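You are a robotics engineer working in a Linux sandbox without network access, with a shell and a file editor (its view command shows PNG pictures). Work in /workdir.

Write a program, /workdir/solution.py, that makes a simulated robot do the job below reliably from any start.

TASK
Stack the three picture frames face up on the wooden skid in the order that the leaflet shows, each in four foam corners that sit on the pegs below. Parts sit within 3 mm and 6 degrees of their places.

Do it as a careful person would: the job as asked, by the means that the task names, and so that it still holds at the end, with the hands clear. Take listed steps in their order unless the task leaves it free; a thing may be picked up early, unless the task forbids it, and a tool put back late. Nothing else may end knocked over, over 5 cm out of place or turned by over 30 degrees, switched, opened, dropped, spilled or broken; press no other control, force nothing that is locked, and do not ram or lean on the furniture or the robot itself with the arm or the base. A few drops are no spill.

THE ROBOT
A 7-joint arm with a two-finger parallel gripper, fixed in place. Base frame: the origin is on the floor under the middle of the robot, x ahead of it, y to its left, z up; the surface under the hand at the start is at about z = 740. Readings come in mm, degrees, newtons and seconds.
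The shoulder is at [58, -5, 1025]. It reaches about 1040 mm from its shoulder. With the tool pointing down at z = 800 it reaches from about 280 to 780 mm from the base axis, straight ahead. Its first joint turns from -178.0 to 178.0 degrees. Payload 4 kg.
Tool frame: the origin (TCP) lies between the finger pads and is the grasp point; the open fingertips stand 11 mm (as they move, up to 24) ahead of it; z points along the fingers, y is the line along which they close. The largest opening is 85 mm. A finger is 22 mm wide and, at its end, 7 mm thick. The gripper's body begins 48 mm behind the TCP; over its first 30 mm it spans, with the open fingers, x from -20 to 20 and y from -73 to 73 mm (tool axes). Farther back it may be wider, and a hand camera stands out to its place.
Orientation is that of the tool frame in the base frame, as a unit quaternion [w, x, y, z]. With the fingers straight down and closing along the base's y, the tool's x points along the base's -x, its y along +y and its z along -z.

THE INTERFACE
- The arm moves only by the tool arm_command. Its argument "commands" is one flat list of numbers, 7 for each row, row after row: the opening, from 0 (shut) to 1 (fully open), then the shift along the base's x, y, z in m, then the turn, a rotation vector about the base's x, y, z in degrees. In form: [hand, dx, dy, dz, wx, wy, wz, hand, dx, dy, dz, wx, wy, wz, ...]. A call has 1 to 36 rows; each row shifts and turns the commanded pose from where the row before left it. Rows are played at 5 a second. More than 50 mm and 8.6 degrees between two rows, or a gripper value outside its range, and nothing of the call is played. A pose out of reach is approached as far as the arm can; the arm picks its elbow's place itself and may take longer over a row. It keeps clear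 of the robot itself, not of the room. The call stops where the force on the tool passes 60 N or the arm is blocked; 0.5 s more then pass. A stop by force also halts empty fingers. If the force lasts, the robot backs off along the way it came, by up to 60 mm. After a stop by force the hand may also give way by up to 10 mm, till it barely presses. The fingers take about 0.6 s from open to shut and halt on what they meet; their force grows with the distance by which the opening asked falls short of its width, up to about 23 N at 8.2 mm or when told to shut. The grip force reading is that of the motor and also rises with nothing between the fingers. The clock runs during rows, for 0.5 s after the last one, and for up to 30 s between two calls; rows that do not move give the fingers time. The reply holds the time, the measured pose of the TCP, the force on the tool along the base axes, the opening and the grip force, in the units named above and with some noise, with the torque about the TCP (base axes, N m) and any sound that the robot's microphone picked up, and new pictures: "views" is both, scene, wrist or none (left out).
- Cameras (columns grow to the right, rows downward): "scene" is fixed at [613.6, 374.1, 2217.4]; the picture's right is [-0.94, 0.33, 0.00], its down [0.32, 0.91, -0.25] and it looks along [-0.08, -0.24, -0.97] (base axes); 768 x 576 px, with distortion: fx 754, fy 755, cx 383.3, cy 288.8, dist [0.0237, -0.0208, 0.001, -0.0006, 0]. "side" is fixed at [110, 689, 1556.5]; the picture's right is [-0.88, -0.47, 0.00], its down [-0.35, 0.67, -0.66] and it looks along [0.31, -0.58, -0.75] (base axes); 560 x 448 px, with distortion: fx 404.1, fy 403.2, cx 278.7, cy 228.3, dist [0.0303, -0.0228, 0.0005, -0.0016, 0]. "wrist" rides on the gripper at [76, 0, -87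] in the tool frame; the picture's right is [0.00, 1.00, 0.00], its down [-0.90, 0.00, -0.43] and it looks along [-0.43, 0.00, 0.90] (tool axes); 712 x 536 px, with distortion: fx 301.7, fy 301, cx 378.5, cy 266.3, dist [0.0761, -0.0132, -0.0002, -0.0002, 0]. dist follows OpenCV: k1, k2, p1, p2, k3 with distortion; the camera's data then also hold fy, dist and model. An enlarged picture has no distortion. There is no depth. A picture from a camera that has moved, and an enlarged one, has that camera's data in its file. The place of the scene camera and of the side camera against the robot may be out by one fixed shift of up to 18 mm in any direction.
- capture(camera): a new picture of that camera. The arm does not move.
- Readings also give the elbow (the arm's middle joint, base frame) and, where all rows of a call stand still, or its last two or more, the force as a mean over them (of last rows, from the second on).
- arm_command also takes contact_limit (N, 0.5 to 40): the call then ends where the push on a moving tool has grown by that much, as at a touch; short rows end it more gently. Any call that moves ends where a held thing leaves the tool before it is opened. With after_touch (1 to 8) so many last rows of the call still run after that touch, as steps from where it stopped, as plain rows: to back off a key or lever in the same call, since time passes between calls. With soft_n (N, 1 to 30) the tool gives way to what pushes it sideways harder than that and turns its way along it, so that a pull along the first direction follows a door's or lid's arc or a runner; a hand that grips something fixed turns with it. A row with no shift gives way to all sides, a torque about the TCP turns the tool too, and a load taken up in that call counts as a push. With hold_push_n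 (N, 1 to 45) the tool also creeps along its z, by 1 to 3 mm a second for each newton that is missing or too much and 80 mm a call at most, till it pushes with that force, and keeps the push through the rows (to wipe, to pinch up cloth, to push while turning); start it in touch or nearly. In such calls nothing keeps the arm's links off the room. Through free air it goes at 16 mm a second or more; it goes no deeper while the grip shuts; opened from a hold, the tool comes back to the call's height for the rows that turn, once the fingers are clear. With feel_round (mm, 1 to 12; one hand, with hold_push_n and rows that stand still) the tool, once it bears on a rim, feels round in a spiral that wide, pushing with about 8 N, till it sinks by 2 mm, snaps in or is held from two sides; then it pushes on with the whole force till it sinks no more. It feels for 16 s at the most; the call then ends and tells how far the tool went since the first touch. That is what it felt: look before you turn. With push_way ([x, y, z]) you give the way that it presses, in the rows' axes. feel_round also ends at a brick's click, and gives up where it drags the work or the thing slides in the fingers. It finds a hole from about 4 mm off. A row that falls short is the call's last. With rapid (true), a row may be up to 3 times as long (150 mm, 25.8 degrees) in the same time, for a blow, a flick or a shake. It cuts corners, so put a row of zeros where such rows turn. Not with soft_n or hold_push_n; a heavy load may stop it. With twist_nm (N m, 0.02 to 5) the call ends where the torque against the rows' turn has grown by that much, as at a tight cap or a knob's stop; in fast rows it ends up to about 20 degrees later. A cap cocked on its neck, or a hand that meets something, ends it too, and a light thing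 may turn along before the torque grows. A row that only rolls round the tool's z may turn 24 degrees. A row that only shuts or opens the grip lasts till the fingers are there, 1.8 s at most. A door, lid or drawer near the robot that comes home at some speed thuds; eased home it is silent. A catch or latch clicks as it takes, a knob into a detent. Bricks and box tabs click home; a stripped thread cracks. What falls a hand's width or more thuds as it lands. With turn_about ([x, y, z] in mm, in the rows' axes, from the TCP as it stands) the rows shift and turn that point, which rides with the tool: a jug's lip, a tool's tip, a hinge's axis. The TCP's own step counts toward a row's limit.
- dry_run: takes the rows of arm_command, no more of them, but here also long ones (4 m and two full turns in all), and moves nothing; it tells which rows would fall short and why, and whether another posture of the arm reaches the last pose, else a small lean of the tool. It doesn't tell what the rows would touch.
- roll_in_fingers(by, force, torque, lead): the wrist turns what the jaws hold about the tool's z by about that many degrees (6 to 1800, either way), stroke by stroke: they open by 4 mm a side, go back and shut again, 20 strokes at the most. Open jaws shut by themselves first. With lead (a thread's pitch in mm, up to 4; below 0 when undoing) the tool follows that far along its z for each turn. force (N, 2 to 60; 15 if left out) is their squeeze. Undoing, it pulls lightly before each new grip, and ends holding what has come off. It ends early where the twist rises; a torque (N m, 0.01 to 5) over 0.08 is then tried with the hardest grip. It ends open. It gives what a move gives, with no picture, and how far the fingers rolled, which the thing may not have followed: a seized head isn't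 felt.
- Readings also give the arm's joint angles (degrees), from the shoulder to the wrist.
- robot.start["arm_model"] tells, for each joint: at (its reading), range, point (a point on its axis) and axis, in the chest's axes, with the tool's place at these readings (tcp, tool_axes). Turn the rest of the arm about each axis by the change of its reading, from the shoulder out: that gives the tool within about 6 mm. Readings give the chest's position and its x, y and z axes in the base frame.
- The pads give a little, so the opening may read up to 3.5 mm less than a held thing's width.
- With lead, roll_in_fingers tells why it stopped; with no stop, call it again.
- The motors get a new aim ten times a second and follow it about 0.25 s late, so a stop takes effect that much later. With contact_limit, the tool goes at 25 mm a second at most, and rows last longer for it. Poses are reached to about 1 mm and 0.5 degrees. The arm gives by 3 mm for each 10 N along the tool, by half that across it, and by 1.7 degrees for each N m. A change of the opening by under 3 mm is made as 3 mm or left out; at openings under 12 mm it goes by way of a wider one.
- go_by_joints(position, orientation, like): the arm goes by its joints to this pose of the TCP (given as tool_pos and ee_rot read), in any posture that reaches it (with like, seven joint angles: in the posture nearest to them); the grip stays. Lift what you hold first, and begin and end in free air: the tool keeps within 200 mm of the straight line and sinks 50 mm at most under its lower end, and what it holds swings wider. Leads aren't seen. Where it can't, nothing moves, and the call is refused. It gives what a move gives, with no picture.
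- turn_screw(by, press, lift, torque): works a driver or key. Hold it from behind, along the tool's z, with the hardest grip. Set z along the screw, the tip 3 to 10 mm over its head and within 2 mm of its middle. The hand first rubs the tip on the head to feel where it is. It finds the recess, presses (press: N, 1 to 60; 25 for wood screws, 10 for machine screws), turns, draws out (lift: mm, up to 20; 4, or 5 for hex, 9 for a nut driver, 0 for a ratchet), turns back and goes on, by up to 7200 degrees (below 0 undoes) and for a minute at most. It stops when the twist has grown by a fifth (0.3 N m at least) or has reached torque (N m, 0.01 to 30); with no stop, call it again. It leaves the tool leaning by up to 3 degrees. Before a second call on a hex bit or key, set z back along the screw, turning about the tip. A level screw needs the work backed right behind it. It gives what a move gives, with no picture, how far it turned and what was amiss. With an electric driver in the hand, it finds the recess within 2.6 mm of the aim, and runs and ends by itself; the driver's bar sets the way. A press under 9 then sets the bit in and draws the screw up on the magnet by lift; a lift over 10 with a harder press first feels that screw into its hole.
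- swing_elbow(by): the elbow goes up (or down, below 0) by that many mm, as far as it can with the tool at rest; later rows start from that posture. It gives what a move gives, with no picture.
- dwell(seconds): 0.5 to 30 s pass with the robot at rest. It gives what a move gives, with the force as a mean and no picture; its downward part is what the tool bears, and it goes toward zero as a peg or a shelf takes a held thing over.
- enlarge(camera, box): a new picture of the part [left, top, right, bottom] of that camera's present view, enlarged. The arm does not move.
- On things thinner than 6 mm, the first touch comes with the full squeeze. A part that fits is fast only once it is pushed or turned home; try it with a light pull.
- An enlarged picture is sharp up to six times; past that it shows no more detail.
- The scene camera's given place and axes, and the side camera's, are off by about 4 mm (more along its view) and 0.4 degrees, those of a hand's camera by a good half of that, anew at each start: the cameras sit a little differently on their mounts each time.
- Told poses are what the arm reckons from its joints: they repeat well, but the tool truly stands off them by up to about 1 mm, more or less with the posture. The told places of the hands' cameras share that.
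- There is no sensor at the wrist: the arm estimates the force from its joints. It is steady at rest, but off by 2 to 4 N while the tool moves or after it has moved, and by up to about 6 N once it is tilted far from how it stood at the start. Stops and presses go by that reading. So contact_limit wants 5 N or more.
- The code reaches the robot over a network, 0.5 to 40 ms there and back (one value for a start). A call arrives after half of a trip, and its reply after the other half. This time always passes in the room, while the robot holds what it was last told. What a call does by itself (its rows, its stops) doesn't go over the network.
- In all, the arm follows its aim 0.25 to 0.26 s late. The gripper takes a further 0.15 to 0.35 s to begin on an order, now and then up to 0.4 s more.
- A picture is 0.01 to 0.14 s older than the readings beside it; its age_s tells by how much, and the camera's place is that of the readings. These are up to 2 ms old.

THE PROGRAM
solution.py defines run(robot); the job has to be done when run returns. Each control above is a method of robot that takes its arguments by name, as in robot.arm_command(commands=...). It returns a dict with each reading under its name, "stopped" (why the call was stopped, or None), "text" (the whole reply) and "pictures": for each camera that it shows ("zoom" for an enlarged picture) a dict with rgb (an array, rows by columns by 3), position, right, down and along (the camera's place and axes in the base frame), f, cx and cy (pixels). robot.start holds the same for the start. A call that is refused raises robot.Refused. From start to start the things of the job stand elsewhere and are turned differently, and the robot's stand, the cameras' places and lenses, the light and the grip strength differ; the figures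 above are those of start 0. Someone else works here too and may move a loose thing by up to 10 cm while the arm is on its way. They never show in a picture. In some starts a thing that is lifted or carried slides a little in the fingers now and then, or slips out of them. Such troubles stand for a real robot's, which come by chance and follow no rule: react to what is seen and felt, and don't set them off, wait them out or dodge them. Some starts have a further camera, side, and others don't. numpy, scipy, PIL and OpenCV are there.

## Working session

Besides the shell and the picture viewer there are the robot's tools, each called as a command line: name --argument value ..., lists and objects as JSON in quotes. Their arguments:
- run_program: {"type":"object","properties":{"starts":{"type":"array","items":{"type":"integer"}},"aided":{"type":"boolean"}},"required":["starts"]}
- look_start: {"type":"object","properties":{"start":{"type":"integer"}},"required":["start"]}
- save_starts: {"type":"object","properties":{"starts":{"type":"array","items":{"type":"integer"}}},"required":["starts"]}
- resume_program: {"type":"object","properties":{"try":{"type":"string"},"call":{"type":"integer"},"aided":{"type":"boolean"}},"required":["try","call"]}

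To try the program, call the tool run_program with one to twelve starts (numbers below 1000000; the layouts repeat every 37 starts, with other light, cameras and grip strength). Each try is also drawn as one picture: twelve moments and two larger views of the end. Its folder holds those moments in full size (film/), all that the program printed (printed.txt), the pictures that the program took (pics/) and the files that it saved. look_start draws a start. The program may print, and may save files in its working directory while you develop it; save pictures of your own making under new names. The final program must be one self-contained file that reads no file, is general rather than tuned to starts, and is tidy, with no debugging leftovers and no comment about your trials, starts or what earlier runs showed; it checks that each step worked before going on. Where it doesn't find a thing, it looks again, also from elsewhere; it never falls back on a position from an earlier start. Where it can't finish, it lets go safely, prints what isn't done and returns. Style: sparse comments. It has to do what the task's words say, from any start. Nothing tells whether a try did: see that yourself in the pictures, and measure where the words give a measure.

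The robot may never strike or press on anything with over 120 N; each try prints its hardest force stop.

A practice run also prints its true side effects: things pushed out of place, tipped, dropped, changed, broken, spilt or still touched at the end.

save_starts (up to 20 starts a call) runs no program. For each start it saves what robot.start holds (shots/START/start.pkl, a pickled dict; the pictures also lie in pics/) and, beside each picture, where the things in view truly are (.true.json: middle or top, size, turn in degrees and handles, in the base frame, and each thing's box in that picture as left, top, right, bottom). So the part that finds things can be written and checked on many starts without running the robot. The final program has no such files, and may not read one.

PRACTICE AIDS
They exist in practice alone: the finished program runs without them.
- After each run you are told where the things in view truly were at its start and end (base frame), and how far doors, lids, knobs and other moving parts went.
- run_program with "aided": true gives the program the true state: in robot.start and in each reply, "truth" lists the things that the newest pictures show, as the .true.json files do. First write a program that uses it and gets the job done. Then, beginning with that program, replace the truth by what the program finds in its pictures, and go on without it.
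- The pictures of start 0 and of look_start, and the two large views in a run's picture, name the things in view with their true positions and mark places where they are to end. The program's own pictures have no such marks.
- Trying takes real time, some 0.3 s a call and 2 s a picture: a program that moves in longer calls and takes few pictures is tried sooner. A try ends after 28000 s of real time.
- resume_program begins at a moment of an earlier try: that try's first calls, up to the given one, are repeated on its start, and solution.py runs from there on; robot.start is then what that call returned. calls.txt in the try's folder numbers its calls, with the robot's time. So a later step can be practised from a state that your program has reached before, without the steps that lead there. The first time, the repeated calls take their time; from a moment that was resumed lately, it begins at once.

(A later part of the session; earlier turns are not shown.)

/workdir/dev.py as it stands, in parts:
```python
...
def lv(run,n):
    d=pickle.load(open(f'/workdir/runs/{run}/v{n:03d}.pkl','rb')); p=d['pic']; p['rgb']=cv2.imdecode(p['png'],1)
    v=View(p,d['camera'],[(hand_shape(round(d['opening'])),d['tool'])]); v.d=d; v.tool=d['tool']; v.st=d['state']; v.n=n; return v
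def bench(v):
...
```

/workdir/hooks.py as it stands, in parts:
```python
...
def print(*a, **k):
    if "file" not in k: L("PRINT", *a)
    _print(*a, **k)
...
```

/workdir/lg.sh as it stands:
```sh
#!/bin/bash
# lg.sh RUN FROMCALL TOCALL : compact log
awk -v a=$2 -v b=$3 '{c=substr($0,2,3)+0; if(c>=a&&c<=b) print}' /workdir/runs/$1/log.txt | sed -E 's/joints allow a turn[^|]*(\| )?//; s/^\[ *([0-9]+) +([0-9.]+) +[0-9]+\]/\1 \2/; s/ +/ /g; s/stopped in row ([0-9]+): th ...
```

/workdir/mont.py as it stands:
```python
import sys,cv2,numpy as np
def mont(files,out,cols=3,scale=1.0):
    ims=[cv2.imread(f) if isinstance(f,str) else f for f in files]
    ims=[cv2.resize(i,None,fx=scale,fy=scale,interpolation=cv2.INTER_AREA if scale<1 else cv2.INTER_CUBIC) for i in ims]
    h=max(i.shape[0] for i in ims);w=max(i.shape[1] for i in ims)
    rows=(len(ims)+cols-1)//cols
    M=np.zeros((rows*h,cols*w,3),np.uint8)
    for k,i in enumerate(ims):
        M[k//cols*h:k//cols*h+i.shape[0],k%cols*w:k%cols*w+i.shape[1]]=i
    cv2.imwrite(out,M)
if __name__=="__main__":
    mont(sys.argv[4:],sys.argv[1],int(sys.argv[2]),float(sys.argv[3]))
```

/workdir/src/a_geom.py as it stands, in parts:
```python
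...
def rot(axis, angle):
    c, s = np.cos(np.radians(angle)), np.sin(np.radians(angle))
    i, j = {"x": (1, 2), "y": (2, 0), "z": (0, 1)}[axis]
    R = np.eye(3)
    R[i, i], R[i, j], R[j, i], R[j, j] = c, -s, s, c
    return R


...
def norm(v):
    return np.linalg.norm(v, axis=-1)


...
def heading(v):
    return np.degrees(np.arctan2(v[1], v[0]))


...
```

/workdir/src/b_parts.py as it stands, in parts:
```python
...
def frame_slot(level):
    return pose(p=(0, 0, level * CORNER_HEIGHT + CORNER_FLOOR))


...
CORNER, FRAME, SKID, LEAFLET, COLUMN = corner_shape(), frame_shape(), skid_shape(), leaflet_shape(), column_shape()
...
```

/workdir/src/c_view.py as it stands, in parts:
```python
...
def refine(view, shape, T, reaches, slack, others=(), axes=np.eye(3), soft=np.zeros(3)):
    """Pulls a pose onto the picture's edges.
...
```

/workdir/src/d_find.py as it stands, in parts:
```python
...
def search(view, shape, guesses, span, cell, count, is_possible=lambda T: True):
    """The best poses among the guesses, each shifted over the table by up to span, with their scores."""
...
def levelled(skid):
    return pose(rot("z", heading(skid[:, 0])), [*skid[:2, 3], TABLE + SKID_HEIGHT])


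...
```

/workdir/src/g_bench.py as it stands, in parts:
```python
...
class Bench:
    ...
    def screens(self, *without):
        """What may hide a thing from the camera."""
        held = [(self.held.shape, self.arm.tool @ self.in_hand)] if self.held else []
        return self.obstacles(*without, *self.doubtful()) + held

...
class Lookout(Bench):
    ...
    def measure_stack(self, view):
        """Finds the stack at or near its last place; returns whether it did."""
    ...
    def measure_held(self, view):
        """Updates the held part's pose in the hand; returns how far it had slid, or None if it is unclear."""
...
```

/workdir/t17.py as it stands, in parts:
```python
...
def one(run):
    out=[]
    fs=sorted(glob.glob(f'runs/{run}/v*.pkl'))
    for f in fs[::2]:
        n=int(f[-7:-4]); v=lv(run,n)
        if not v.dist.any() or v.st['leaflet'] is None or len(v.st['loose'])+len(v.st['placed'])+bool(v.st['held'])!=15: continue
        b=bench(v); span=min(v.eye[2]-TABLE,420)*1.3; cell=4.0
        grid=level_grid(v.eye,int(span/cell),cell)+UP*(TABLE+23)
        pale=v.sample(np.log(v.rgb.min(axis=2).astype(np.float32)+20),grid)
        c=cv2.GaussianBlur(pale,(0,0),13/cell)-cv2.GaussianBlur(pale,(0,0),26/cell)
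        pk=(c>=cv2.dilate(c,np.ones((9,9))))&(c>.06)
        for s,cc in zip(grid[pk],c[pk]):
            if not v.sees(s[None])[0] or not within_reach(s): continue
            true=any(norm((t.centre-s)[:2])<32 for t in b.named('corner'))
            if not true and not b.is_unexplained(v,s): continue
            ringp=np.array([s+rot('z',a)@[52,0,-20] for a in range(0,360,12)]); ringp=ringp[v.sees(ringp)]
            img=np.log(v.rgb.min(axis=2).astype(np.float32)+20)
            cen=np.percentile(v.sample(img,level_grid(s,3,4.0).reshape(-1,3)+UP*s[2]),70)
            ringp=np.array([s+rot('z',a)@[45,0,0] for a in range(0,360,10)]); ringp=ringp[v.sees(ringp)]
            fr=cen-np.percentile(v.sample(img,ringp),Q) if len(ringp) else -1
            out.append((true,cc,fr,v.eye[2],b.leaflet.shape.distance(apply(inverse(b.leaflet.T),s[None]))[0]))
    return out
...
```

```bash
cd /workdir && cat > t29.py <<'EOF'
from dev import *
import re
np.set_printoptions(suppress=True,precision=1)
TR={74:((469,17),(469,17),(469,17),(469,17)),75:((421,366),(423,367),(423,367),(423,366)),76:((450,-37),(450,-36),(451,-36),(451,-37)),
77:((433,264),(433,265),(432,265),(433,265)),78:((535,37),(536,37),(536,37),(537,37)),79:((340,357.4),(339,358),(339,359),(338,359)),
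80:((387.6,338),(387,338),(387,339),(387,339)),81:((348,442),(349,442),(349,443),(350,442)),82:((420,396),(421,397),(421,398),(420,398)),
83:((373,338),(374,339),(374,339),(374,339)),84:((373,414.6),(374,416),(374,417),(373,416)),85:((467,171),(468,171),(468,171),(467,170))}
for s,t in TR.items():
    run=f'016_start{s}'; n=len(glob.glob(f'runs/{run}/v*.pkl')); v=lv(run,n); b=bench(v)
    parts=[(p.shape,b.stack.T@p.T) for p in b.placed]
    sk=refine(v,SKID,levelled(b.stack.T),(4,2,1.5),(8,8,.3,.1,.1,4),parts)
    out=[]
    for p in b.placed[-5:]:
        f=refine(v,p.shape,sk.T@p.T,(4,2,1.5),(5,5,.3,.3,.3,4),[(q.shape,sk.T@q.T) for q in b.placed if q is not p])
        out.append((f.T-sk.T@p.T)[:2,3])
    print(s,'skid err',sk.T[:2,3]-t[0],f'{sk.support:.2f} {sk.share:.2f}','gold seen',out[-1],'true',np.subtract(t[3],t[0]),'corners',np.mean(out[:4],0),'eye',v.eye-sk.T[:3,3])
EOF
python3 t29.py; python3 dev.py 016_start75 90 91 92 93 2>&1 | tail -3
```

```text
74 skid err [-0.9 -0.6] 0.67 0.20 gold seen [-0.3 -0.3] true [0 0] corners [0.2 0. ] eye [  1.   -1.8 366.5]
75 skid err [-0.3 -1.3] 0.70 0.20 gold seen [1.1 0.6] true [2 0] corners [0.7 0.5] eye [  1.5   0.9 364.9]
76 skid err [0.9 1.3] 0.75 0.20 gold seen [ 1.3 -0.3] true [1 0] corners [1.2 0. ] eye [ -0.3   1.3 368.9]
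77 skid err [ 0.3 -1.2] 0.71 0.20 gold seen [-0.3  1.3] true [0 1] corners [-0.3  0.4] eye [  2.8  -1.  367.5]
78 skid err [2.4 1. ] 0.72 0.20 gold seen [ 0.3 -0.2] true [2 0] corners [-0.3 -0. ] eye [  1.    1.7 366.4]
79 skid err [-2.2  1.1] 0.72 0.19 gold seen [-0.   0.2] true [-2.   1.6] corners [ 1.  -0.5] eye [  0.6  -0.3 367.2]
80 skid err [-1.3  2.1] 0.69 0.19 gold seen [0.2 0.3] true [-0.6  1. ] corners [ 1.3 -1. ] eye [  1.8   0.7 368.9]
81 skid err [-0.4  0. ] 0.62 0.19 gold seen [1.1 1. ] true [2 0] corners [0.2 0.8] eye [  0.1   0.9 367.3]
82 skid err [0.1 0.2] 0.69 0.19 gold seen [0.8 0.8] true [0 2] corners [1.  0.4] eye [  1.8  -0.6 367.7]
83 skid err [-0.9 -0.4] 0.73 0.20 gold seen [1.4 1.4] true [1 1] corners [0.8 1.4] eye [  0.7   1.4 366.6]
84 skid err [-2.8  2. ] 0.71 0.19 gold seen [0.7 0.6] true [0.  1.4] corners [1.5 0.5] eye [  1.3  -1.  368.3]
85 skid err [ 0.  -2.5] 0.70 0.20 gold seen [0.4 0.2] true [ 0 -1] corners [0.9 0.8] eye [  2.2   0.7 366.9]
```

View /workdir/v/a.png

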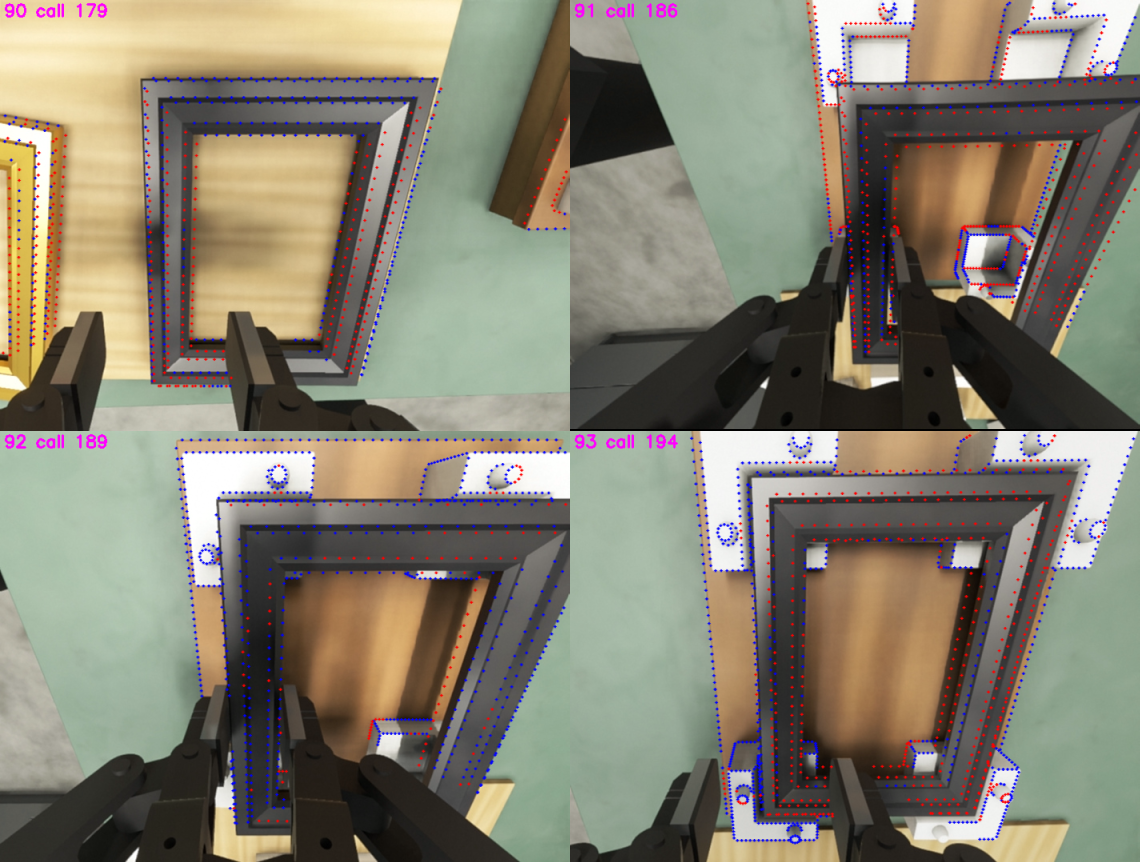

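```bash
cd /workdir && cat > t30.py <<'EOF'
from dev import *
import re
np.set_printoptions(suppress=True,precision=2)
rows=collections.defaultdict(list)
for run in ['012_start38','012_start44','013_start37','013_start39','014_start41','014_start46','015_start49','015_start52','015_start47']:
    L=open(f'runs/{run}/log.txt').read().split('\n')
    for i,l in enumerate(L):
        if '> add_to_stack <' in l and 'corner' not in l and '< let_go' in L[i-2]:
            name=re.search(r'<(\w+)',l).group(1)
            j=i
            while '> press_home' not in L[j]: j-=1
            k=[x for x in L[j:i] if 'fit measure_held' in x][-1]
            n=int(re.search(r' v (\d+)',k).group(1))
            v=lv(run,n); b=bench(v); v0=lv(run,n-1); b0=bench(v0)
            def tr(v,nm): return [np.array(x['centre']) for x in v.d['truth'] if nm in x['name']]
            sk=tr(v,'skid')[0]; a=tr(v,name)[0]; true=(a-sk)[:2]
            b.measure_held(v); held=(v.tool@b.in_hand)[:2,3]
            s0=b.stack.T.copy(); lev=len(b.placed)//5; slot=frame_slot(lev)
            e={}
            e['cur']=held-(s0@slot)[:2,3]
            b.measure_stack(v); e['same']=held-(b.stack.T@slot)[:2,3]
            e['avg']=(e['cur']+e['same'])/2
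            parts=[(p.shape,s0@p.T) for p in b.placed]
            for nm,vv,bb in (('skid_hover',v0,b0),('skid_low',v,b)):
                bb.in_hand=b.in_hand
                f=refine(vv,SKID,levelled(s0),(3,1.5),(8,8,.5,.2,.2,4),parts+bb.screens(bb.stack))
                e[nm]=held-(f.T@slot)[:2,3]
            b0.measure_held(v0); h0=(v.tool@b0.in_hand)[:2,3]
            e['hover_only']=h0-(s0@slot)[:2,3]
            X=rot('z',-heading(v.tool[:,0]))[:2,:2]
            for q in e: rows[q].append([*(e[q]-true),*(X@(e[q]-true)),lev])
            cs=[c for c in tr(v,'corner') if abs(c[2]-786-31*lev)<2 and norm((c-sk)[:2])<100]
            if len(cs)==4: rows['corners-skid'].append([*(np.mean(cs,0)-sk)[:2],0,0,lev]); rows['cur vs corners'].append([*(e['cur']-(a-np.mean(cs,0))[:2]),0,0,lev])
for q,r in rows.items():
    r=np.array(r); print(f'{q:15s}',len(r),'mean',r[:,:4].mean(0),'rms',np.sqrt((r[:,:4]**2).mean(0)),'by level',[round(float(np.sqrt((r[r[:,4]==l,:2]**2).mean())),2) for l in range(3)])
EOF
python3 t30.py
```

```text
cur             29 mean [ 0.14  0.09 -0.07 -0.06] rms [0.68 0.74 0.84 0.55] by level [0.48, 0.76, 0.86]
same            29 mean [ 0.17 -0.   -0.2  -0.01] rms [0.52 0.76 0.7  0.61] by level [0.49, 0.71, 0.74]
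avg             29 mean [ 0.16  0.04 -0.13 -0.03] rms [0.56 0.72 0.74 0.54] by level [0.47, 0.69, 0.76]
skid_hover      29 mean [ 0.14 -0.01 -0.15 -0.12] rms [0.57 0.6  0.61 0.55] by level [0.45, 0.68, 0.59]
skid_low        29 mean [ 0.13  0.01 -0.03 -0.01] rms [0.49 0.53 0.54 0.49] by level [0.49, 0.6, 0.4]
hover_only      29 mean [ 0.12  0.1  -0.07 -0.  ] rms [0.63 0.77 0.81 0.57] by level [0.5, 0.78, 0.8]
corners-skid    29 mean [-0.03  0.03  0.    0.  ] rms [0.46 0.52 0.   0.  ] by level [0.44, 0.54, 0.47]
cur vs corners  29 mean [0.12 0.11 0.   0.  ] rms [0.55 0.46 0.   0.  ] by level [0.32, 0.57, 0.59]
```

```bash
cd /workdir && ./lg.sh 016_start80 335 394 | grep -v "> scan\|> locate\|< choose" | cut -c1-150 | head -90
```

```text
335 609.6 . a 4 [443.3 208.7 910.7] F [-0.6, 1.9, -0.1] op 42.0 0.2 [ 4 31 -36 99 21 58 86] 
336 616.3 . a 30 [-43.7 605.9 839.7] F [-1.8, -0.1, -0.4] op 42.0 0.2 [ 97 54 -9 61 10 68 -59] 
337 616.3 fit wide_search v 115 sup 0.66 share 0.72 [ -4.7 571.7 744.7] yaw 47.1 tilt 2.9 d [-0.3 -1.4 -1.3 -1.5 -2.5 2.1]
338 616.3 best locate v 116 F sup 0.76 share 0.72 [ -4.7 571.6 744.7] yaw 47.1 tilt 3.0
338 616.3 > take <gold [ -4.7 571.6 744.7] yaw 47.1 tilt 3.0> [[ 0. 49. 27.2] yaw 0.0 tilt 180.0, 22.0, 42.0] [-41.7 605.7 769.4] yaw 47.1 tilt 177.0
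339 621.2 . a 2 [-42.8 606.6 840.1] F [-2.0, -0.4, 0.1] op 42.0 0.0 [ 97 54 -9 60 10 68 -59] 
340 624.9 . a 16 [-42.1 606.4 768.9] F [-1.4, 0.4, 1.3] op 42.0 0.2 [ 97 59 -8 63 11 61 -60] 
341 626.6 . a 4 [-42.1 606.4 768.9] F [-1.4, 0.3, 1.2] op 26.0 0.1 [ 97 59 -8 63 11 61 -60] 
342 628.4 . a 4 [-42.2 606.4 769. ] F [-1.1, 0.2, 2.0] op 22.0 28.0 [ 97 59 -8 63 11 61 -60] 
343 629.9 . a 5 [-41.8 606.5 829.6] F [0.0, -0.9, -1.1] op 22.0 28.3 [ 97 55 -9 60 10 68 -59] 
343 629.9 > put [ 0. 0. 76.] yaw 0.0 tilt 0.0
344 635.6 . a 25 [370.2 285.9 924.6] F [-0.2, 0.2, -1.5] op 22.0 28.0 [ 17 28 -36 101 18 58 74] 
345 635.6 fit measure_held v 117 sup 0.74 share 0.51 [405.9 320.2 897.6] yaw 134.0 tilt 0.8 d [ 0.6 0.1 0.2 0.5 -0.2 -0. ]
345 635.6 fit measure_stack v 117 sup 0.38 share 0.20 [387.1 338.6 766.4] yaw 134.7 tilt 0.3 d [-0.9 0.3 -0.6 -0.3 -0. 0.7]
345 635.6 fit measure_stack v 117 sup 0.38 share 0.21 [387.1 338.7 766.4] yaw 134.7 tilt 0.3 d [ 2. 0.3 -0.6 -0.3 -0. 0.7]
345 635.6 fit measure_stack v 117 sup 0.10 share 0.29 [370.9 312.8 767.2] yaw 47.7 tilt 0.1 d [ 0.8 -1.6 0.2 0. 0.1 0.7]
345 635.6 fit measure_stack v 117 sup 0.14 share 0.20 [424.3 366.8 766.1] yaw 131.5 tilt 0.1 d [ 0.3 -1.6 -0.9 -0. -0. 0.5]
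345 635.6 fit measure_stack v 117 sup 0.16 share 0.12 [499.3 433.2 765.8] yaw 133.2 tilt 0.0 d [-2.7 -1.1 -1.2 0. 0. 2.2]
345 635.6 > press_home [387.1 339. 842.4] yaw 134.7 tilt 0.3
346 641.1 . a 3 [351.7 304.4 924.1] F [-1.6, -0.7, -1.2] op 22.0 28.7 [ 21 28 -36 100 19 58 70] 
347 643.0 . a 7 [351.2 305.5 896.8] F [-2.6, -1.3, -0.2] op 22.0 27.9 [ 23 30 -34 103 21 54 68] 
348 643.0 fit measure_held v 118 sup 0.75 share 0.51 [386.9 339.6 869.7] yaw 134.7 tilt 0.6 d [ 0.1 0. 0.3 -0. -0. -0. ]
349 644.1 . a 2 [352.2 304.8 897.8] F [-3.1, -0.9, -0.5] op 22.0 28.1 [ 22 30 -35 102 21 55 69] 
350 645.0 . a 2 [351.4 305.3 897.6] F [-2.7, -1.2, -0.4] op 22.0 28.5 [ 22 30 -35 102 21 54 69] 
351 647.3 . a 11 [351.5 305.3 878.4] F [-1.9, -1.1, -0.1] op 22.8 28.7 [ 23 32 -34 104 22 51 67] TOUCH r9
351 647.3 < press_home False
352 648.7 . a 4 [350.9 305.1 925.5] F [-1.8, -1.8, -0.9] op 22.8 28.4 [ 22 28 -36 100 19 59 70] 
353 649.6 . a 2 [369.4 286.4 923.2] F [-2.7, 0.8, 0.1] op 22.8 28.9 [ 18 28 -36 100 19 59 74] 
354 649.6 fit measure_held v 119 sup 0.53 share 0.54 [404.7 320.4 896.7] yaw 134.5 tilt 1.7 d [-0.1 -0.1 1. -0.5 -1.6 -0.1]
354 649.6 fit measure_stack v 119 sup 0.37 share 0.19 [387.1 338.4 766.6] yaw 134.6 tilt 0.3 d [-0. -0.2 -0.4 -0.3 -0. -0.1]
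354 649.6 fit measure_stack v 119 sup 0.37 share 0.19 [387.1 338.4 766.7] yaw 134.6 tilt 0.3 d [-0. -0.2 -0.3 -0.3 -0. -0.1]
354 649.6 fit measure_stack v 119 sup 0.14 share 0.29 [368. 312.9 767.1] yaw 46.3 tilt 0.0 d [-1.1 1.3 0.1 -0. 0. -1.4]
354 649.6 fit measure_stack v 119 sup 0.20 share 0.16 [404.5 322.3 766.1] yaw 135.3 tilt 0.2 d [-0.6 -1.3 -0.9 -0.2 -0. 0.6]
354 649.6 fit measure_stack v 119 sup 0.13 share 0.26 [375. 321.7 766.7] yaw -137.1 tilt 0.1 d [ 2.9 -1.9 -0.3 0. 0.1 1.2]
354 649.6 > find_stack
355 656.0 . a 6 [ 427.9 297.5 1035.6] F [-0.5, 1.2, -0.2] op 22.8 29.3 [ 9 30 -40 77 9 80 89] 
356 656.0 fit measure_stack v 120 sup 0.40 share 0.27 [386.9 338.7 767.7] yaw 134.8 tilt 0.2 d [-0.2 0.1 0.7 -0.1 -0.2 0.1]
356 656.0 fit measure_stack v 120 sup 0.39 share 0.27 [386.9 338.7 767.7] yaw 134.8 tilt 0.2 d [-0.2 0.1 0.7 -0.2 -0.2 0.1]
356 656.0 fit measure_stack v 120 sup 0.17 share 0.17 [491.5 229.9 767.5] yaw 133.3 tilt 0.0 d [ 2.4 -0.7 0.5 0. -0. -1.4]
356 656.0 fit measure_stack v 120 sup 0.11 share 0.28 [442.7 454. 766.6] yaw 45.5 tilt 0.1 d [ 1.6 1.3 -0.4 -0. -0. -2.2]
356 656.0 fit measure_stack v 120 sup 0.11 share 0.26 [385. 377.7 767.5] yaw 50.3 tilt 0.1 d [ 0.9 0.1 0.5 0. 0. -0.4]
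357 660.6 . a 6 [369.4 286.5 924. ] F [0.2, 1.0, -0.1] op 22.8 28.8 [ 17 28 -36 100 18 59 76] 
358 660.6 fit measure_held v 121 sup 0.53 share 0.54 [404.3 321.2 897.2] yaw 135.1 tilt 1.0 d [ 0.4 -0.1 -0.2 -0.2 -1. 0.1]
358 660.6 fit measure_stack v 121 sup 0.39 share 0.19 [387. 338.6 766.8] yaw 134.6 tilt 0.3 d [ 0.1 -0.1 -0.2 -0.3 -0. -0.2]
358 660.6 fit measure_stack v 121 sup 0.39 share 0.19 [387. 338.6 766.8] yaw 134.6 tilt 0.3 d [ 6.1 -3.1 -0.2 -0.3 -0. 2.8]
358 660.6 fit measure_stack v 121 sup 0.16 share 0.29 [369. 316.7 766.2] yaw 44.3 tilt 0.1 d [ 3.1 2. -0.8 0. 0.1 -0.5]
358 660.6 fit measure_stack v 121 sup 0.22 share 0.15 [404.4 322.8 766. ] yaw 135.6 tilt 0.2 d [-0.5 -0.9 -1. 0. 0.2 -2.2]
358 660.6 fit measure_stack v 121 sup 0.14 share 0.21 [418.8 372.7 766.5] yaw 131.7 tilt 0.1 d [-1.1 1. -0.5 -0. -0. -0.1]
358 660.6 > press_home [386.9 339. 842.8] yaw 134.6 tilt 0.3
359 665.9 . a 3 [352.1 305.4 923.7] F [-1.0, -0.1, -0.4] op 22.8 29.1 [ 20 29 -36 99 17 60 72] 
360 667.8 . a 7 [352.3 305. 898. ] F [-1.5, 0.8, -0.5] op 22.8 28.6 [ 21 31 -35 101 19 56 71] 
361 667.8 fit measure_held v 122 sup 0.56 share 0.51 [386.9 339.2 871.8] yaw 134.2 tilt 1.5 d [-0.2 -0.1 1. 0.1 1.6 -0.4]
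361 667.8 < press_home False
362 670.4 . a 3 [352.3 304.4 924.7] F [-4.0, 1.3, -0.3] op 22.8 28.8 [ 20 29 -36 99 17 60 72] 
363 671.3 . a 2 [369.6 286.8 922.1] F [-0.9, 0.1, 0.6] op 22.8 29.2 [ 18 28 -36 101 18 58 74] 
364 671.3 fit measure_held v 123 sup 0.53 share 0.54 [404.9 321.4 896.8] yaw 134.6 tilt 1.7 d [-0. 0.3 -0.2 0.9 -1.3 0.3]
364 671.3 fit measure_stack v 123 sup 0.39 share 0.19 [386.9 338.5 766.4] yaw 134.6 tilt 0.3 d [-0. -0.1 -0.6 -0.3 0. 0. ]
364 671.3 fit measure_stack v 123 sup 0.39 share 0.19 [386.9 338.5 766.4] yaw 134.6 tilt 0.3 d [-0. 2.9 -0.6 -0.3 0. 3. ]
364 671.3 fit measure_stack v 123 sup 0.14 share 0.30 [367.9 312.9 767.1] yaw 46.3 tilt 0.1 d [-1.1 1.3 0.1 0. 0.1 -1.3]
364 671.3 fit measure_stack v 123 sup 0.11 share 0.20 [407.6 359.5 767.2] yaw 132.2 tilt 0.1 d [-0.3 2.9 0.2 0. 0. 0.6]
364 671.3 fit measure_stack v 123 sup 0.22 share 0.15 [403.7 321.5 767.6] yaw 135.2 tilt 0.1 d [-1.2 -2.1 0.6 -0.1 -0. -2.4]
364 671.3 > press_home [387.7 338.1 842.4] yaw 134.6 tilt 0.3
365 676.7 . a 3 [352.8 304. 923.5] F [0.0, -1.1, -0.7] op 22.8 28.4 [ 21 29 -36 98 18 61 72] 
366 678.7 . a 7 [353.1 304.2 896.6] F [-0.5, -0.6, -1.3] op 22.8 28.6 [ 22 32 -35 101 20 57 70] 
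367 678.7 fit measure_held v 124 sup 0.63 share 0.53 [388.7 337.9 872. ] yaw 134.6 tilt 3.5 d [ 0.9 -0.2 2.4 -1.9 -2.7 0.2]
367 678.7 < press_home False
368 679.9 . a 3 [353.7 304.1 922.3] F [-0.8, -1.3, -0.9] op 22.8 28.9 [ 21 29 -36 98 18 61 72] 
369 680.9 . a 2 [370. 286.3 922. ] F [-0.1, -0.1, -0.4] op 22.8 29.1 [ 15 30 -37 98 16 61 78] 
370 680.9 fit measure_held v 125 sup 0.62 share 0.52 [404.5 320.5 896.9] yaw 134.3 tilt 0.4 d [-0.1 -0.2 -0.2 -0.1 0.1 -0.1]
370 680.9 fit measure_stack v 125 sup 0.40 share 0.17 [387.3 338.8 766. ] yaw 134.8 tilt 0.2 d [ 0.4 0.4 -1. -0.2 -0.1 0.2]
370 680.9 fit measure_stack v 125 sup 0.40 share 0.17 [387.3 338.8 766. ] yaw 134.8 tilt 0.2 d [ 0.4 0.4 -1. -0.2 -0.1 0.2]
370 680.9 fit measure_stack v 125 sup 0.13 share 0.28 [368.2 312.5 767.4] yaw 46.8 tilt 0.1 d [-0.7 1. 0.4 -0. -0.1 -0.9]
370 680.9 fit measure_stack v 125 sup 0.19 share 0.20 [419.5 374.1 767.1] yaw 133.2 tilt 0.0 d [ 2.6 -0.4 0.1 -0. -0. -1.5]
370 680.9 fit measure_stack v 125 sup 0.13 share 0.26 [371.8 323.6 768.4] yaw -137.5 tilt 0.1 d [ 2.9 0.1 1.4 0. -0.1 0.8]
370 680.9 > press_home [386.5 339.8 842. ] yaw 134.8 tilt 0.2
371 687.1 . a 3 [352.2 305.4 920.3] F [-1.0, 0.7, -1.0] op 22.8 28.6 [ 18 30 -37 98 16 61 75] 
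372 689.1 . a 7 [352.7 304.8 895.5] F [-0.1, 1.1, 0.6] op 22.8 28.8 [ 19 32 -36 101 17 56 73] 
373 689.1 fit measure_held v 126 sup 0.62 share 0.53 [387. 339.5 870.9] yaw 134.8 tilt 0.5 d [-0. 0.1 0.3 -0.2 -0. 0.1]
374 691.5 . a 12 [352.8 305.6 877.3] F [-1.6, -1.3, 1.1] op 23.2 28.9 [ 20 33 -35 103 19 52 72] TOUCH r9
374 691.5 < press_home False
375 692.8 . a 4 [352.1 305.2 921.1] F [-1.0, 0.4, 0.1] op 23.2 28.7 [ 18 30 -38 98 16 60 75] 
376 693.8 . a 2 [371.2 286.5 921.4] F [-1.9, 0.6, -0.1] op 23.2 28.4 [ 15 30 -37 98 16 61 78] 
377 693.8 fit measure_held v 127 sup 0.53 share 0.53 [405.5 321.1 895.2] yaw 134.9 tilt 2.3 d [-0.1 -0.1 -1.6 -0.1 -2.2 0.3]
377 693.8 fit measure_stack v 127 sup 0.38 share 0.18 [387.2 338.7 766.4] yaw 134.8 tilt 0.3 d [-0.1 -0.1 -0.6 -0.3 -0. -0.1]
377 693.8 fit measure_stack v 127 sup 0.38 share 0.18 [387.3 338.8 766.3] yaw 134.8 tilt 0.3 d [ 3. 0. -0.7 -0.3 -0. 0. ]
377 693.8 fit measure_stack v 127 sup 0.15 share 0.29 [367.6 318. 766.9] yaw 44.0 tilt 0.2 d [ 1.3 0.1 -0.1 -0.1 -0.1 -0.8]
377 693.8 fit measure_stack v 127 sup 0.16 share 0.16 [438.1 363.8 766.7] yaw 138.5 tilt 0.0 d [ 2.8 1. -0.3 0. -0. 0.7]
377 693.8 fit measure_stack v 127 sup 0.17 share 0.21 [418.2 375.6 766.6] yaw 132.7 tilt 0.1 d [ 0.9 -2.2 -0.4 -0. -0.1 -2.1]
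377 693.8 > press_home [386.5 338.4 842.4] yaw 134.8 tilt 0.3
378 699.5 . a 3 [353. 304.4 923.8] F [-0.2, 0.6, -0.1] op 23.2 28.5 [ 17 31 -38 96 14 63 76] 
```

```bash
cd /workdir && ./lg.sh 016_start80 280 334 | grep -E "press_home|TOUCH|add_to|fit (find_seat|measure)" | cut -c1-140 | tail -22; python3 dev.py 016_start80 110 113 114 117 120 130 -r; ./lg.sh 016_start83 385 404 | cut -c1-150 | grep -v "^[0-9]* [0-9.]* \. a"
```

```text
287 522.6 fit measure_held v 100 sup 0.62 share 0.57 [344.7 461. 884.5] yaw -135.7 tilt 1.5 d [ 0.1 2.4 0. 0.5 -1.3 -0.2]
287 522.6 fit measure_stack v 99 sup 0.62 share 0.23 [387.4 339. 767. ] yaw 134.8 tilt 0.2 d [-1.6 0.1 -0. -0.1 -0.1 0.3]
287 522.6 fit find_seat v 100 sup 0.75 share 0.35 [373.2 426. 798.5] yaw -135.3 tilt 0.1 d [-0.4 -0.5 0.7 0. 0. -0.1]
287 522.6 > press_home [373.1 426.1 829.5] yaw -135.3 tilt 0.1
290 526.8 fit measure_held v 101 sup 0.63 share 0.57 [373.3 426.3 841.3] yaw -135.1 tilt 0.4 d [ 0.1 -0. 0. -0. 0. 0. ]
291 528.6 < press_home True
295 533.2 > add_to_stack <corner [373.7 426.9 828.5] yaw -135.1 tilt 0.4> [ 71.8 -51.8 62. ] yaw 90.0 tilt 0.0
306 556.6 fit measure_held v 106 sup 0.67 share 0.61 [267. 323.2 884.7] yaw -44.3 tilt 1.8 d [-0.3 0.7 2.2 1.7 0.3 0.6]
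306 556.6 fit measure_stack v 105 sup 0.58 share 0.22 [387.8 338.2 765.9] yaw 134.6 tilt 0.3 d [ 0.4 -0.8 -1.1 -0.3 0. -0.2]
306 556.6 fit find_seat v 106 sup 0.79 share 0.36 [300.5 353. 797.7] yaw -45.3 tilt 0.3 d [-0. -0.2 0.9 -0. -0. 0.1]
306 556.6 > press_home [300.5 353.2 828.7] yaw -45.3 tilt 0.3
309 560.7 fit measure_held v 107 sup 0.67 share 0.58 [300. 353.3 840.3] yaw -45.7 tilt 0.4 d [-0.5 0.4 -0.1 -0.1 -0. 0.1]
311 563.4 < press_home True
315 568.5 > add_to_stack <corner [300.5 354. 828.5] yaw -45.0 tilt 0.4> [71.8 51.8 62. ] yaw 180.0 tilt 0.0
326 594.9 fit measure_held v 112 sup 0.66 share 0.56 [432.2 219.7 881.4] yaw 44.7 tilt 0.7 d [-0.4 1. -0.5 -0.2 0.5 0.3]
326 594.9 fit measure_stack v 111 sup 0.56 share 0.18 [388. 338.4 768.1] yaw 134.0 tilt 0.2 d [ 0.2 0.2 1.1 0. 0.2 -0.6]
326 594.9 fit find_seat v 112 sup 0.78 share 0.19 [400.5 250.4 798.8] yaw 44.3 tilt 0.2 d [-0.2 -0.3 -0.2 0. 0. 0.3]
326 594.9 > press_home [400.6 250.4 829.8] yaw 44.3 tilt 0.2
329 599.0 fit measure_held v 113 sup 0.66 share 0.56 [400.6 250.8 841.7] yaw 44.1 tilt 0.3 d [ 0. 0.2 0.3 -0. -0.1 -0.1]
330 600.9 < press_home True
334 605.7 > add_to_stack <corner [400.8 250.6 828.7] yaw 44.1 tilt 0.2> [-71.8 51.8 62. ] yaw -90.0 tilt 0.0
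389 716.8 > put [-71.8 51.8 62. ] yaw -90.0 tilt 0.0
392 720.4 fit measure_held v 136 sup 0.71 share 0.50 [430.2 224.8 880.3] yaw 49.9 tilt 4.3 d [-0.1 0.4 -4.1 -3. -3.3 0. ]
392 720.4 fit measure_stack v 135 sup 0.68 share 0.19 [373.5 339.3 767. ] yaw 139.7 tilt 0.4 d [-0.3 0.6 0. 0.2 0.4 -0.2]
392 720.4 fit find_seat v 136 sup 0.82 share 0.36 [395.3 253. 798. ] yaw 50.1 tilt 0.4 d [ 0.4 -0.3 0.4 -0. -0. 0.4]
392 720.4 > press_home [395.5 252.9 829. ] yaw 50.1 tilt 0.4
395 724.4 fit measure_held v 137 sup 0.72 share 0.50 [395.9 252.8 840.7] yaw 50.3 tilt 0.2 d [ 0.2 0.2 0. 0.1 -0.2 0.1]
396 726.1 < press_home True
396 726.1 > let_go
398 729.7 < let_go <corner [397. 253.4 830.8] yaw 50.3 tilt 0.4>
400 730.8 ! TROUBLE in put the corner does not sit in its place
400 730.8 PRINT Setback: the corner does not sit in its place.
400 730.8 > take_stock
402 733.8 > look_around [440.7 214.7 912. ]
403 740.7 > scan
404 740.7 > locate <corner? [395. 253.3 833.1] yaw 51.4 tilt 5.7>
```

View /workdir/v/a.png

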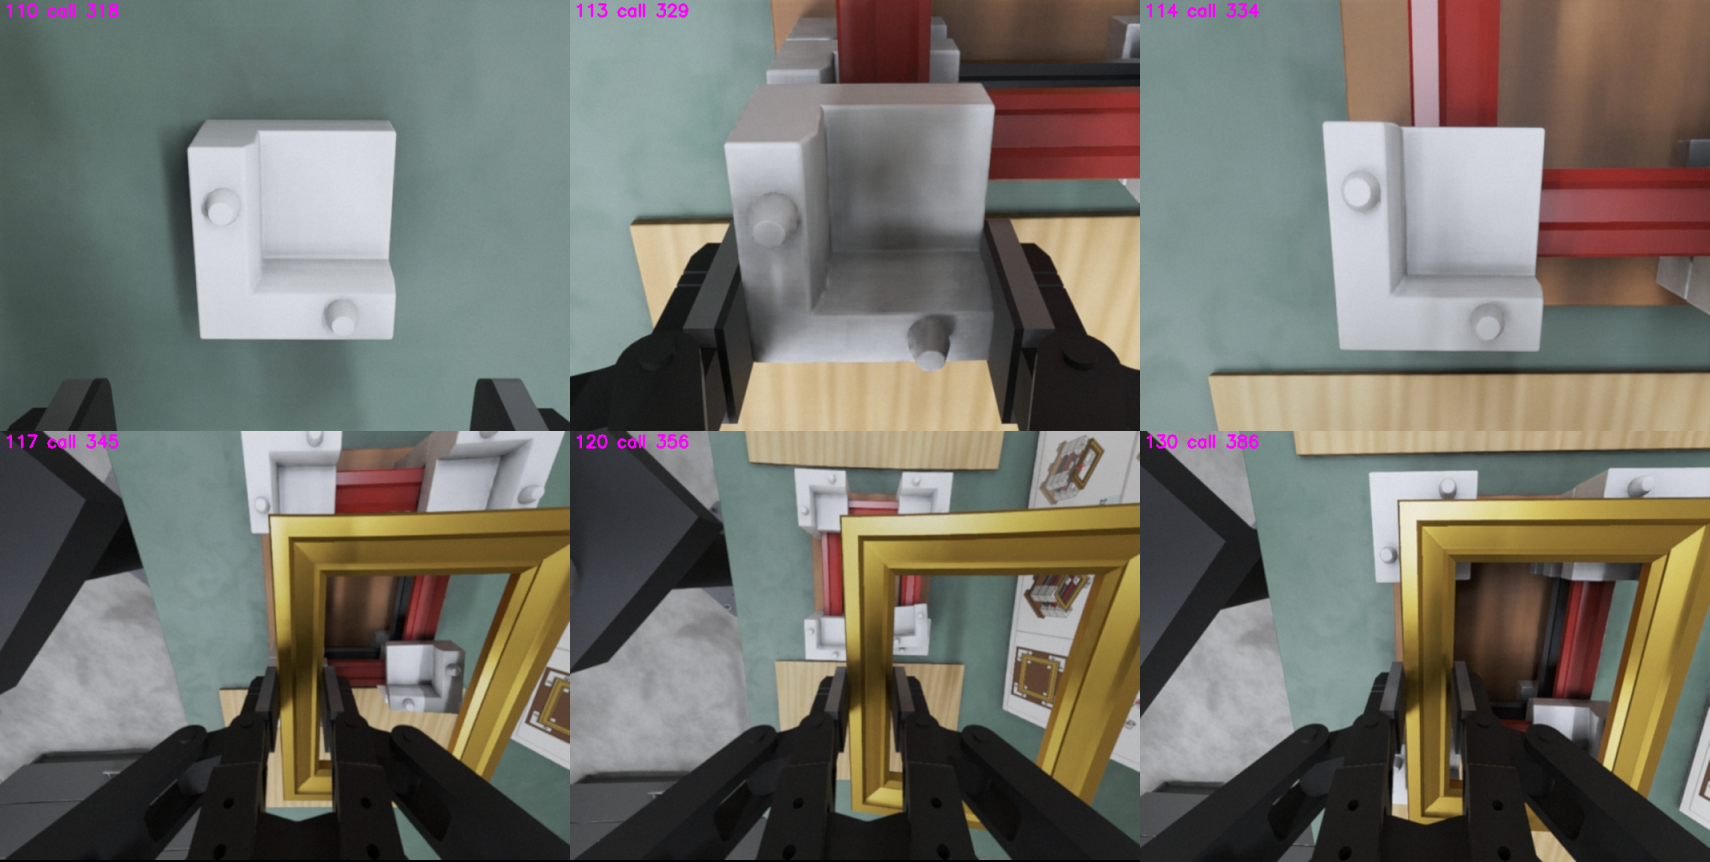

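```bash
cd /workdir && ./lg.sh 016_start80 266 276 | cut -c1-130 | grep -v "> scan\|> locate\|< choose"| tail -19;  ./lg.sh 016_start83 393 398 | grep "\. a" | cut -c1-120; ./lg.sh 016_start83 410 549 | grep -E "press_home|TOUCH|< let_go|now|loosen|add_to" | cut -c1-120; grep -o "v [0-9]* " <(./lg.sh 016_start80 266 276) | tr -d '\n'; grep -o "v [0-9]* " <(./lg.sh 016_start83 340 412) | uniq| tr -d '\n'
```

```text
267 485.7 fit measure_stack v 93 sup 0.49 share 0.29 [389. 338.9 768. ] yaw 134.4 tilt 0.2 d [1.6 0.9 1. 0. 0.2 0. ]
267 485.7 fit measure_stack v 93 sup 0.12 share 0.31 [424.1 330.5 768.1] yaw 136.0 tilt 0.1 d [-2.3 1.5 1.1 -0.1 -0. 1.5]
267 485.7 fit measure_stack v 93 sup 0.27 share 0.37 [416.9 338.2 767.1] yaw 44.3 tilt 0.0 d [-0.5 0.2 0.1 0. -0. -0.1]
267 485.7 fit measure_stack v 93 sup 0.12 share 0.27 [408.9 358.8 767.4] yaw 120.1 tilt 0.0 d [-2.5 -0.2 0.4 -0. -0. 0.7]
267 485.7 fit find_seat v 94 sup 0.62 share 0.26 [476.5 324. 798.6] yaw 135.0 tilt 0.2 d [ 0.1 0.1 -0.1 -0. -0. 0.6]
267 485.7 > press_home [476.6 324. 829.6] yaw 135.0 tilt 0.2
268 489.2 . a 4 [487.8 310.6 909.6] F [-1.7, 0.8, -0.9] op 47.7 10.8 [ 41 38 15 80 -16 66 -67] 
269 491.8 . a 10 [488. 311.9 867.7] F [-0.3, -0.2, -0.4] op 47.7 10.4 [ 41 41 15 83 -18 61 -65] 
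270 491.8 fit measure_held v 95 sup 0.69 share 0.48 [476.6 324.9 841.7] yaw 135.2 tilt 0.5 d [-0.3 0.1 0.1 0.1 0.2 0.2]
271 492.8 . a 2 [487.7 310.7 867.8] F [-0.1, -0.1, -0.5] op 47.7 10.6 [ 41 40 15 84 -18 60 -65] 
272 494.5 . a 6 [487.8 310.6 855.1] F [-0.1, -0.6, 4.2] op 47.7 10.7 [ 41 41 15 84 -19 58 -65] 
272 494.5 < press_home True
272 494.5 > let_go
273 496.3 . a 4 [488.1 310.4 853.3] F [0.6, 0.8, 0.3] op 64.4 0.0 [ 41 41 15 84 -19 58 -65] 
274 497.8 . a 5 [490. 307.9 907.6] F [-0.7, 1.0, -2.1] op 64.4 0.1 [ 41 38 16 81 -17 66 -66] 
274 497.8 < let_go <corner [476.6 323.9 829.1] yaw 134.7 tilt 0.4>
275 498.9 . a 3 [452.8 345. 911. ] F [0.2, 0.5, 0.3] op 64.4 0.0 [ 48 36 16 82 -16 64 -73] 
276 498.9 > add_to_stack <corner [476.6 323.9 829.1] yaw 134.7 tilt 0.4> [-71.8 -51.8 62. ] yaw 0.0 tilt 0.0
276 498.9 > choose corner [[ 71.8 -51.8 62. ] yaw 90.0 tilt 0.0]
393 721.9 . a 4 [408.6 241.9 913.3] F [-0.2, -0.1, 1.1] op 47.6 8.0 [ 28 25 -5 101 -3 56 109] 
394 724.4 . a 10 [408.6 241.6 871.8] F [-1.8, -1.9, 1.3] op 47.6 8.2 [ 27 29 -6 104 -2 49 110] 
396 726.1 . a 6 [409.5 242.1 861.9] F [-0.3, -1.3, 5.6] op 47.6 8.5 [ 27 30 -6 105 -2 47 109] 
397 728.2 . a 4 [409.5 242.2 862.3] F [-0.4, -1.2, -0.5] op 64.4 0.1 [ 27 30 -6 105 -2 47 109] 
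398 729.7 . a 5 [410.5 240.1 913.1] F [-0.4, 0.5, -0.1] op 64.4 0.0 [ 26 25 -6 101 -2 55 109] 
421 782.0 > press_home [395.8 252.8 828.9] yaw 50.1 tilt 0.4
426 789.8 . a 6 [407.5 244.1 863.4] F [-0.2, -1.3, 3.2] op 47.6 8.3 [ 23 30 -7 104 -8 48 117] TOUCH r6
426 789.8 < press_home True
428 793.0 < let_go <corner [397.3 253.4 830.4] yaw 50.5 tilt 0.3>
435 799.3 now <corner [396.1 252.6 830.6] yaw 51.6 tilt 11.1>
451 833.1 > press_home [396.3 253.4 828.5] yaw 50.1 tilt 0.4
456 840.3 . a 6 [406.8 243.7 862.5] F [0.1, 0.9, 1.8] op 47.6 8.0 [ 22 31 -8 104 -8 48 115] TOUCH r5
456 840.3 < press_home True
458 843.5 < let_go <corner [396.7 253.3 830.8] yaw 49.9 tilt 0.6>
465 854.4 now <corner [395. 252.1 833.3] yaw 50.2 tilt 5.6>
480 890.5 > press_home [395.8 253.2 828.9] yaw 49.9 tilt 0.3
486 898.1 . a 6 [406.5 243.6 861.5] F [-0.7, -0.4, 2.1] op 47.6 8.6 [ 20 31 -10 105 -8 47 117] TOUCH r6
486 898.1 < press_home True
488 901.3 < let_go <corner [395.8 253.6 830.9] yaw 49.9 tilt 0.4>
495 907.4 now <corner?? [398.4 255.8 825. ] yaw 51.7 tilt 10.3>
499 953.1 now <corner [396.9 252. 831. ] yaw 51.3 tilt 15.3>
518 1002.3 > press_home [395.7 253.3 828.9] yaw 49.9 tilt 0.3
522 1008.1 < press_home True
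524 1011.3 < let_go <corner [396. 253. 826.6] yaw 49.9 tilt 0.6>
526 1012.4 > add_to_stack <corner [396. 253. 826.6] yaw 49.9 tilt 0.6> [-71.8 51.8 62. ] yaw -90.0 tilt 0.0
537 1040.1 > press_home [372.9 339.6 843.8] yaw 139.6 tilt 0.1
542 1049.3 . a 12 [342.2 301.6 870.6] F [0.4, -0.6, 1.2] op 22.0 32.8 [ 34 28 -18 108 12 46 81] TOUCH r12
542 1049.3 < press_home True
544 1052.7 < let_go <gold [372.9 339.9 843.4] yaw 139.7 tilt 0.2>
546 1053.6 > add_to_stack <gold [372.9 339.9 843.4] yaw 139.7 tilt 0.2> [ 0. 0. 76.] yaw 0.0 tilt 0.0
v 94 v 93 v 93 v 93 v 93 v 93 v 94 v 95 v 121 v 123 v 124 v 125 v 126 v 128 v 130 v 129 v 130 v 131 v 134 v 136 v 135 v 136 v 137 v 140 v 141 v 142 v 144 
```

```bash
cd /workdir && python3 - <<'EOF'
from dev import *
ims=[]
for run,n in [('016_start80',96),('016_start80',99),('016_start80',105),('016_start80',111),('016_start83',136),('016_start83',138),('016_start83',140),('016_start83',144)]:
    v=lv(run,n); im=v.rgb[:,:,::-1].copy(); cv2.putText(im,f'{run[-2:]} {n} call {v.d["call"]}',(5,25),0,.9,(255,0,255),2); ims.append(im)
mont(ims,'v/a.png',4,.6)
EOF
./lg.sh 016_start83 345 388 | grep -E "TROUBLE|> take |add_to|let_go|NEW|now" | cut -c1-170
```

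```text
345 622.5 > take <corner [816.8 254.3 740.3] yaw -115.1 tilt 0.4> [[ 0. -9.5 27.7] yaw 90.0 tilt 160.0, 48.0, 64.0] [808. 258.2 767.9] yaw -25.2 tilt 159.7
351 637.5 . a 28 [484.1 164.4 889.2] F [-1.8, -0.9, 0.6] op 45.2 0.0 [ 45 24 18 114 16 31 -64] stopped in row 15: the held thing left the tool; the commanded pose is now 
351 637.5 ! TROUBLE in put the corner slipped out of the fingers
357 646.1 missing {} NEW <corner [486.9 223.3 745.7] yaw -101.6 tilt 0.2>
365 666.2 > take <corner [486.7 222.5 745.9] yaw -101.6 tilt 0.5> [[ 0. -14. 28.3] yaw 90.0 tilt 180.0, 48.0, 64.0] [473.2 225.3 774.3] yaw -11.6 tilt 179.5
377 687.5 > let_go
379 690.9 < let_go <corner [285.4 345. 829. ] yaw -39.9 tilt 0.2>
381 692.0 > add_to_stack <corner [285.4 345. 829. ] yaw -39.9 tilt 0.2> [71.8 51.8 62. ] yaw 180.0 tilt 0.0
384 697.2 > take <corner [488.7 41.5 740.5] yaw -41.1 tilt 2.8> [[ 0. -14. 28.3] yaw 90.0 tilt 180.0, 48.0, 64.0] [478.2 31.4 768.5] yaw 49.0 tilt 177.2
```

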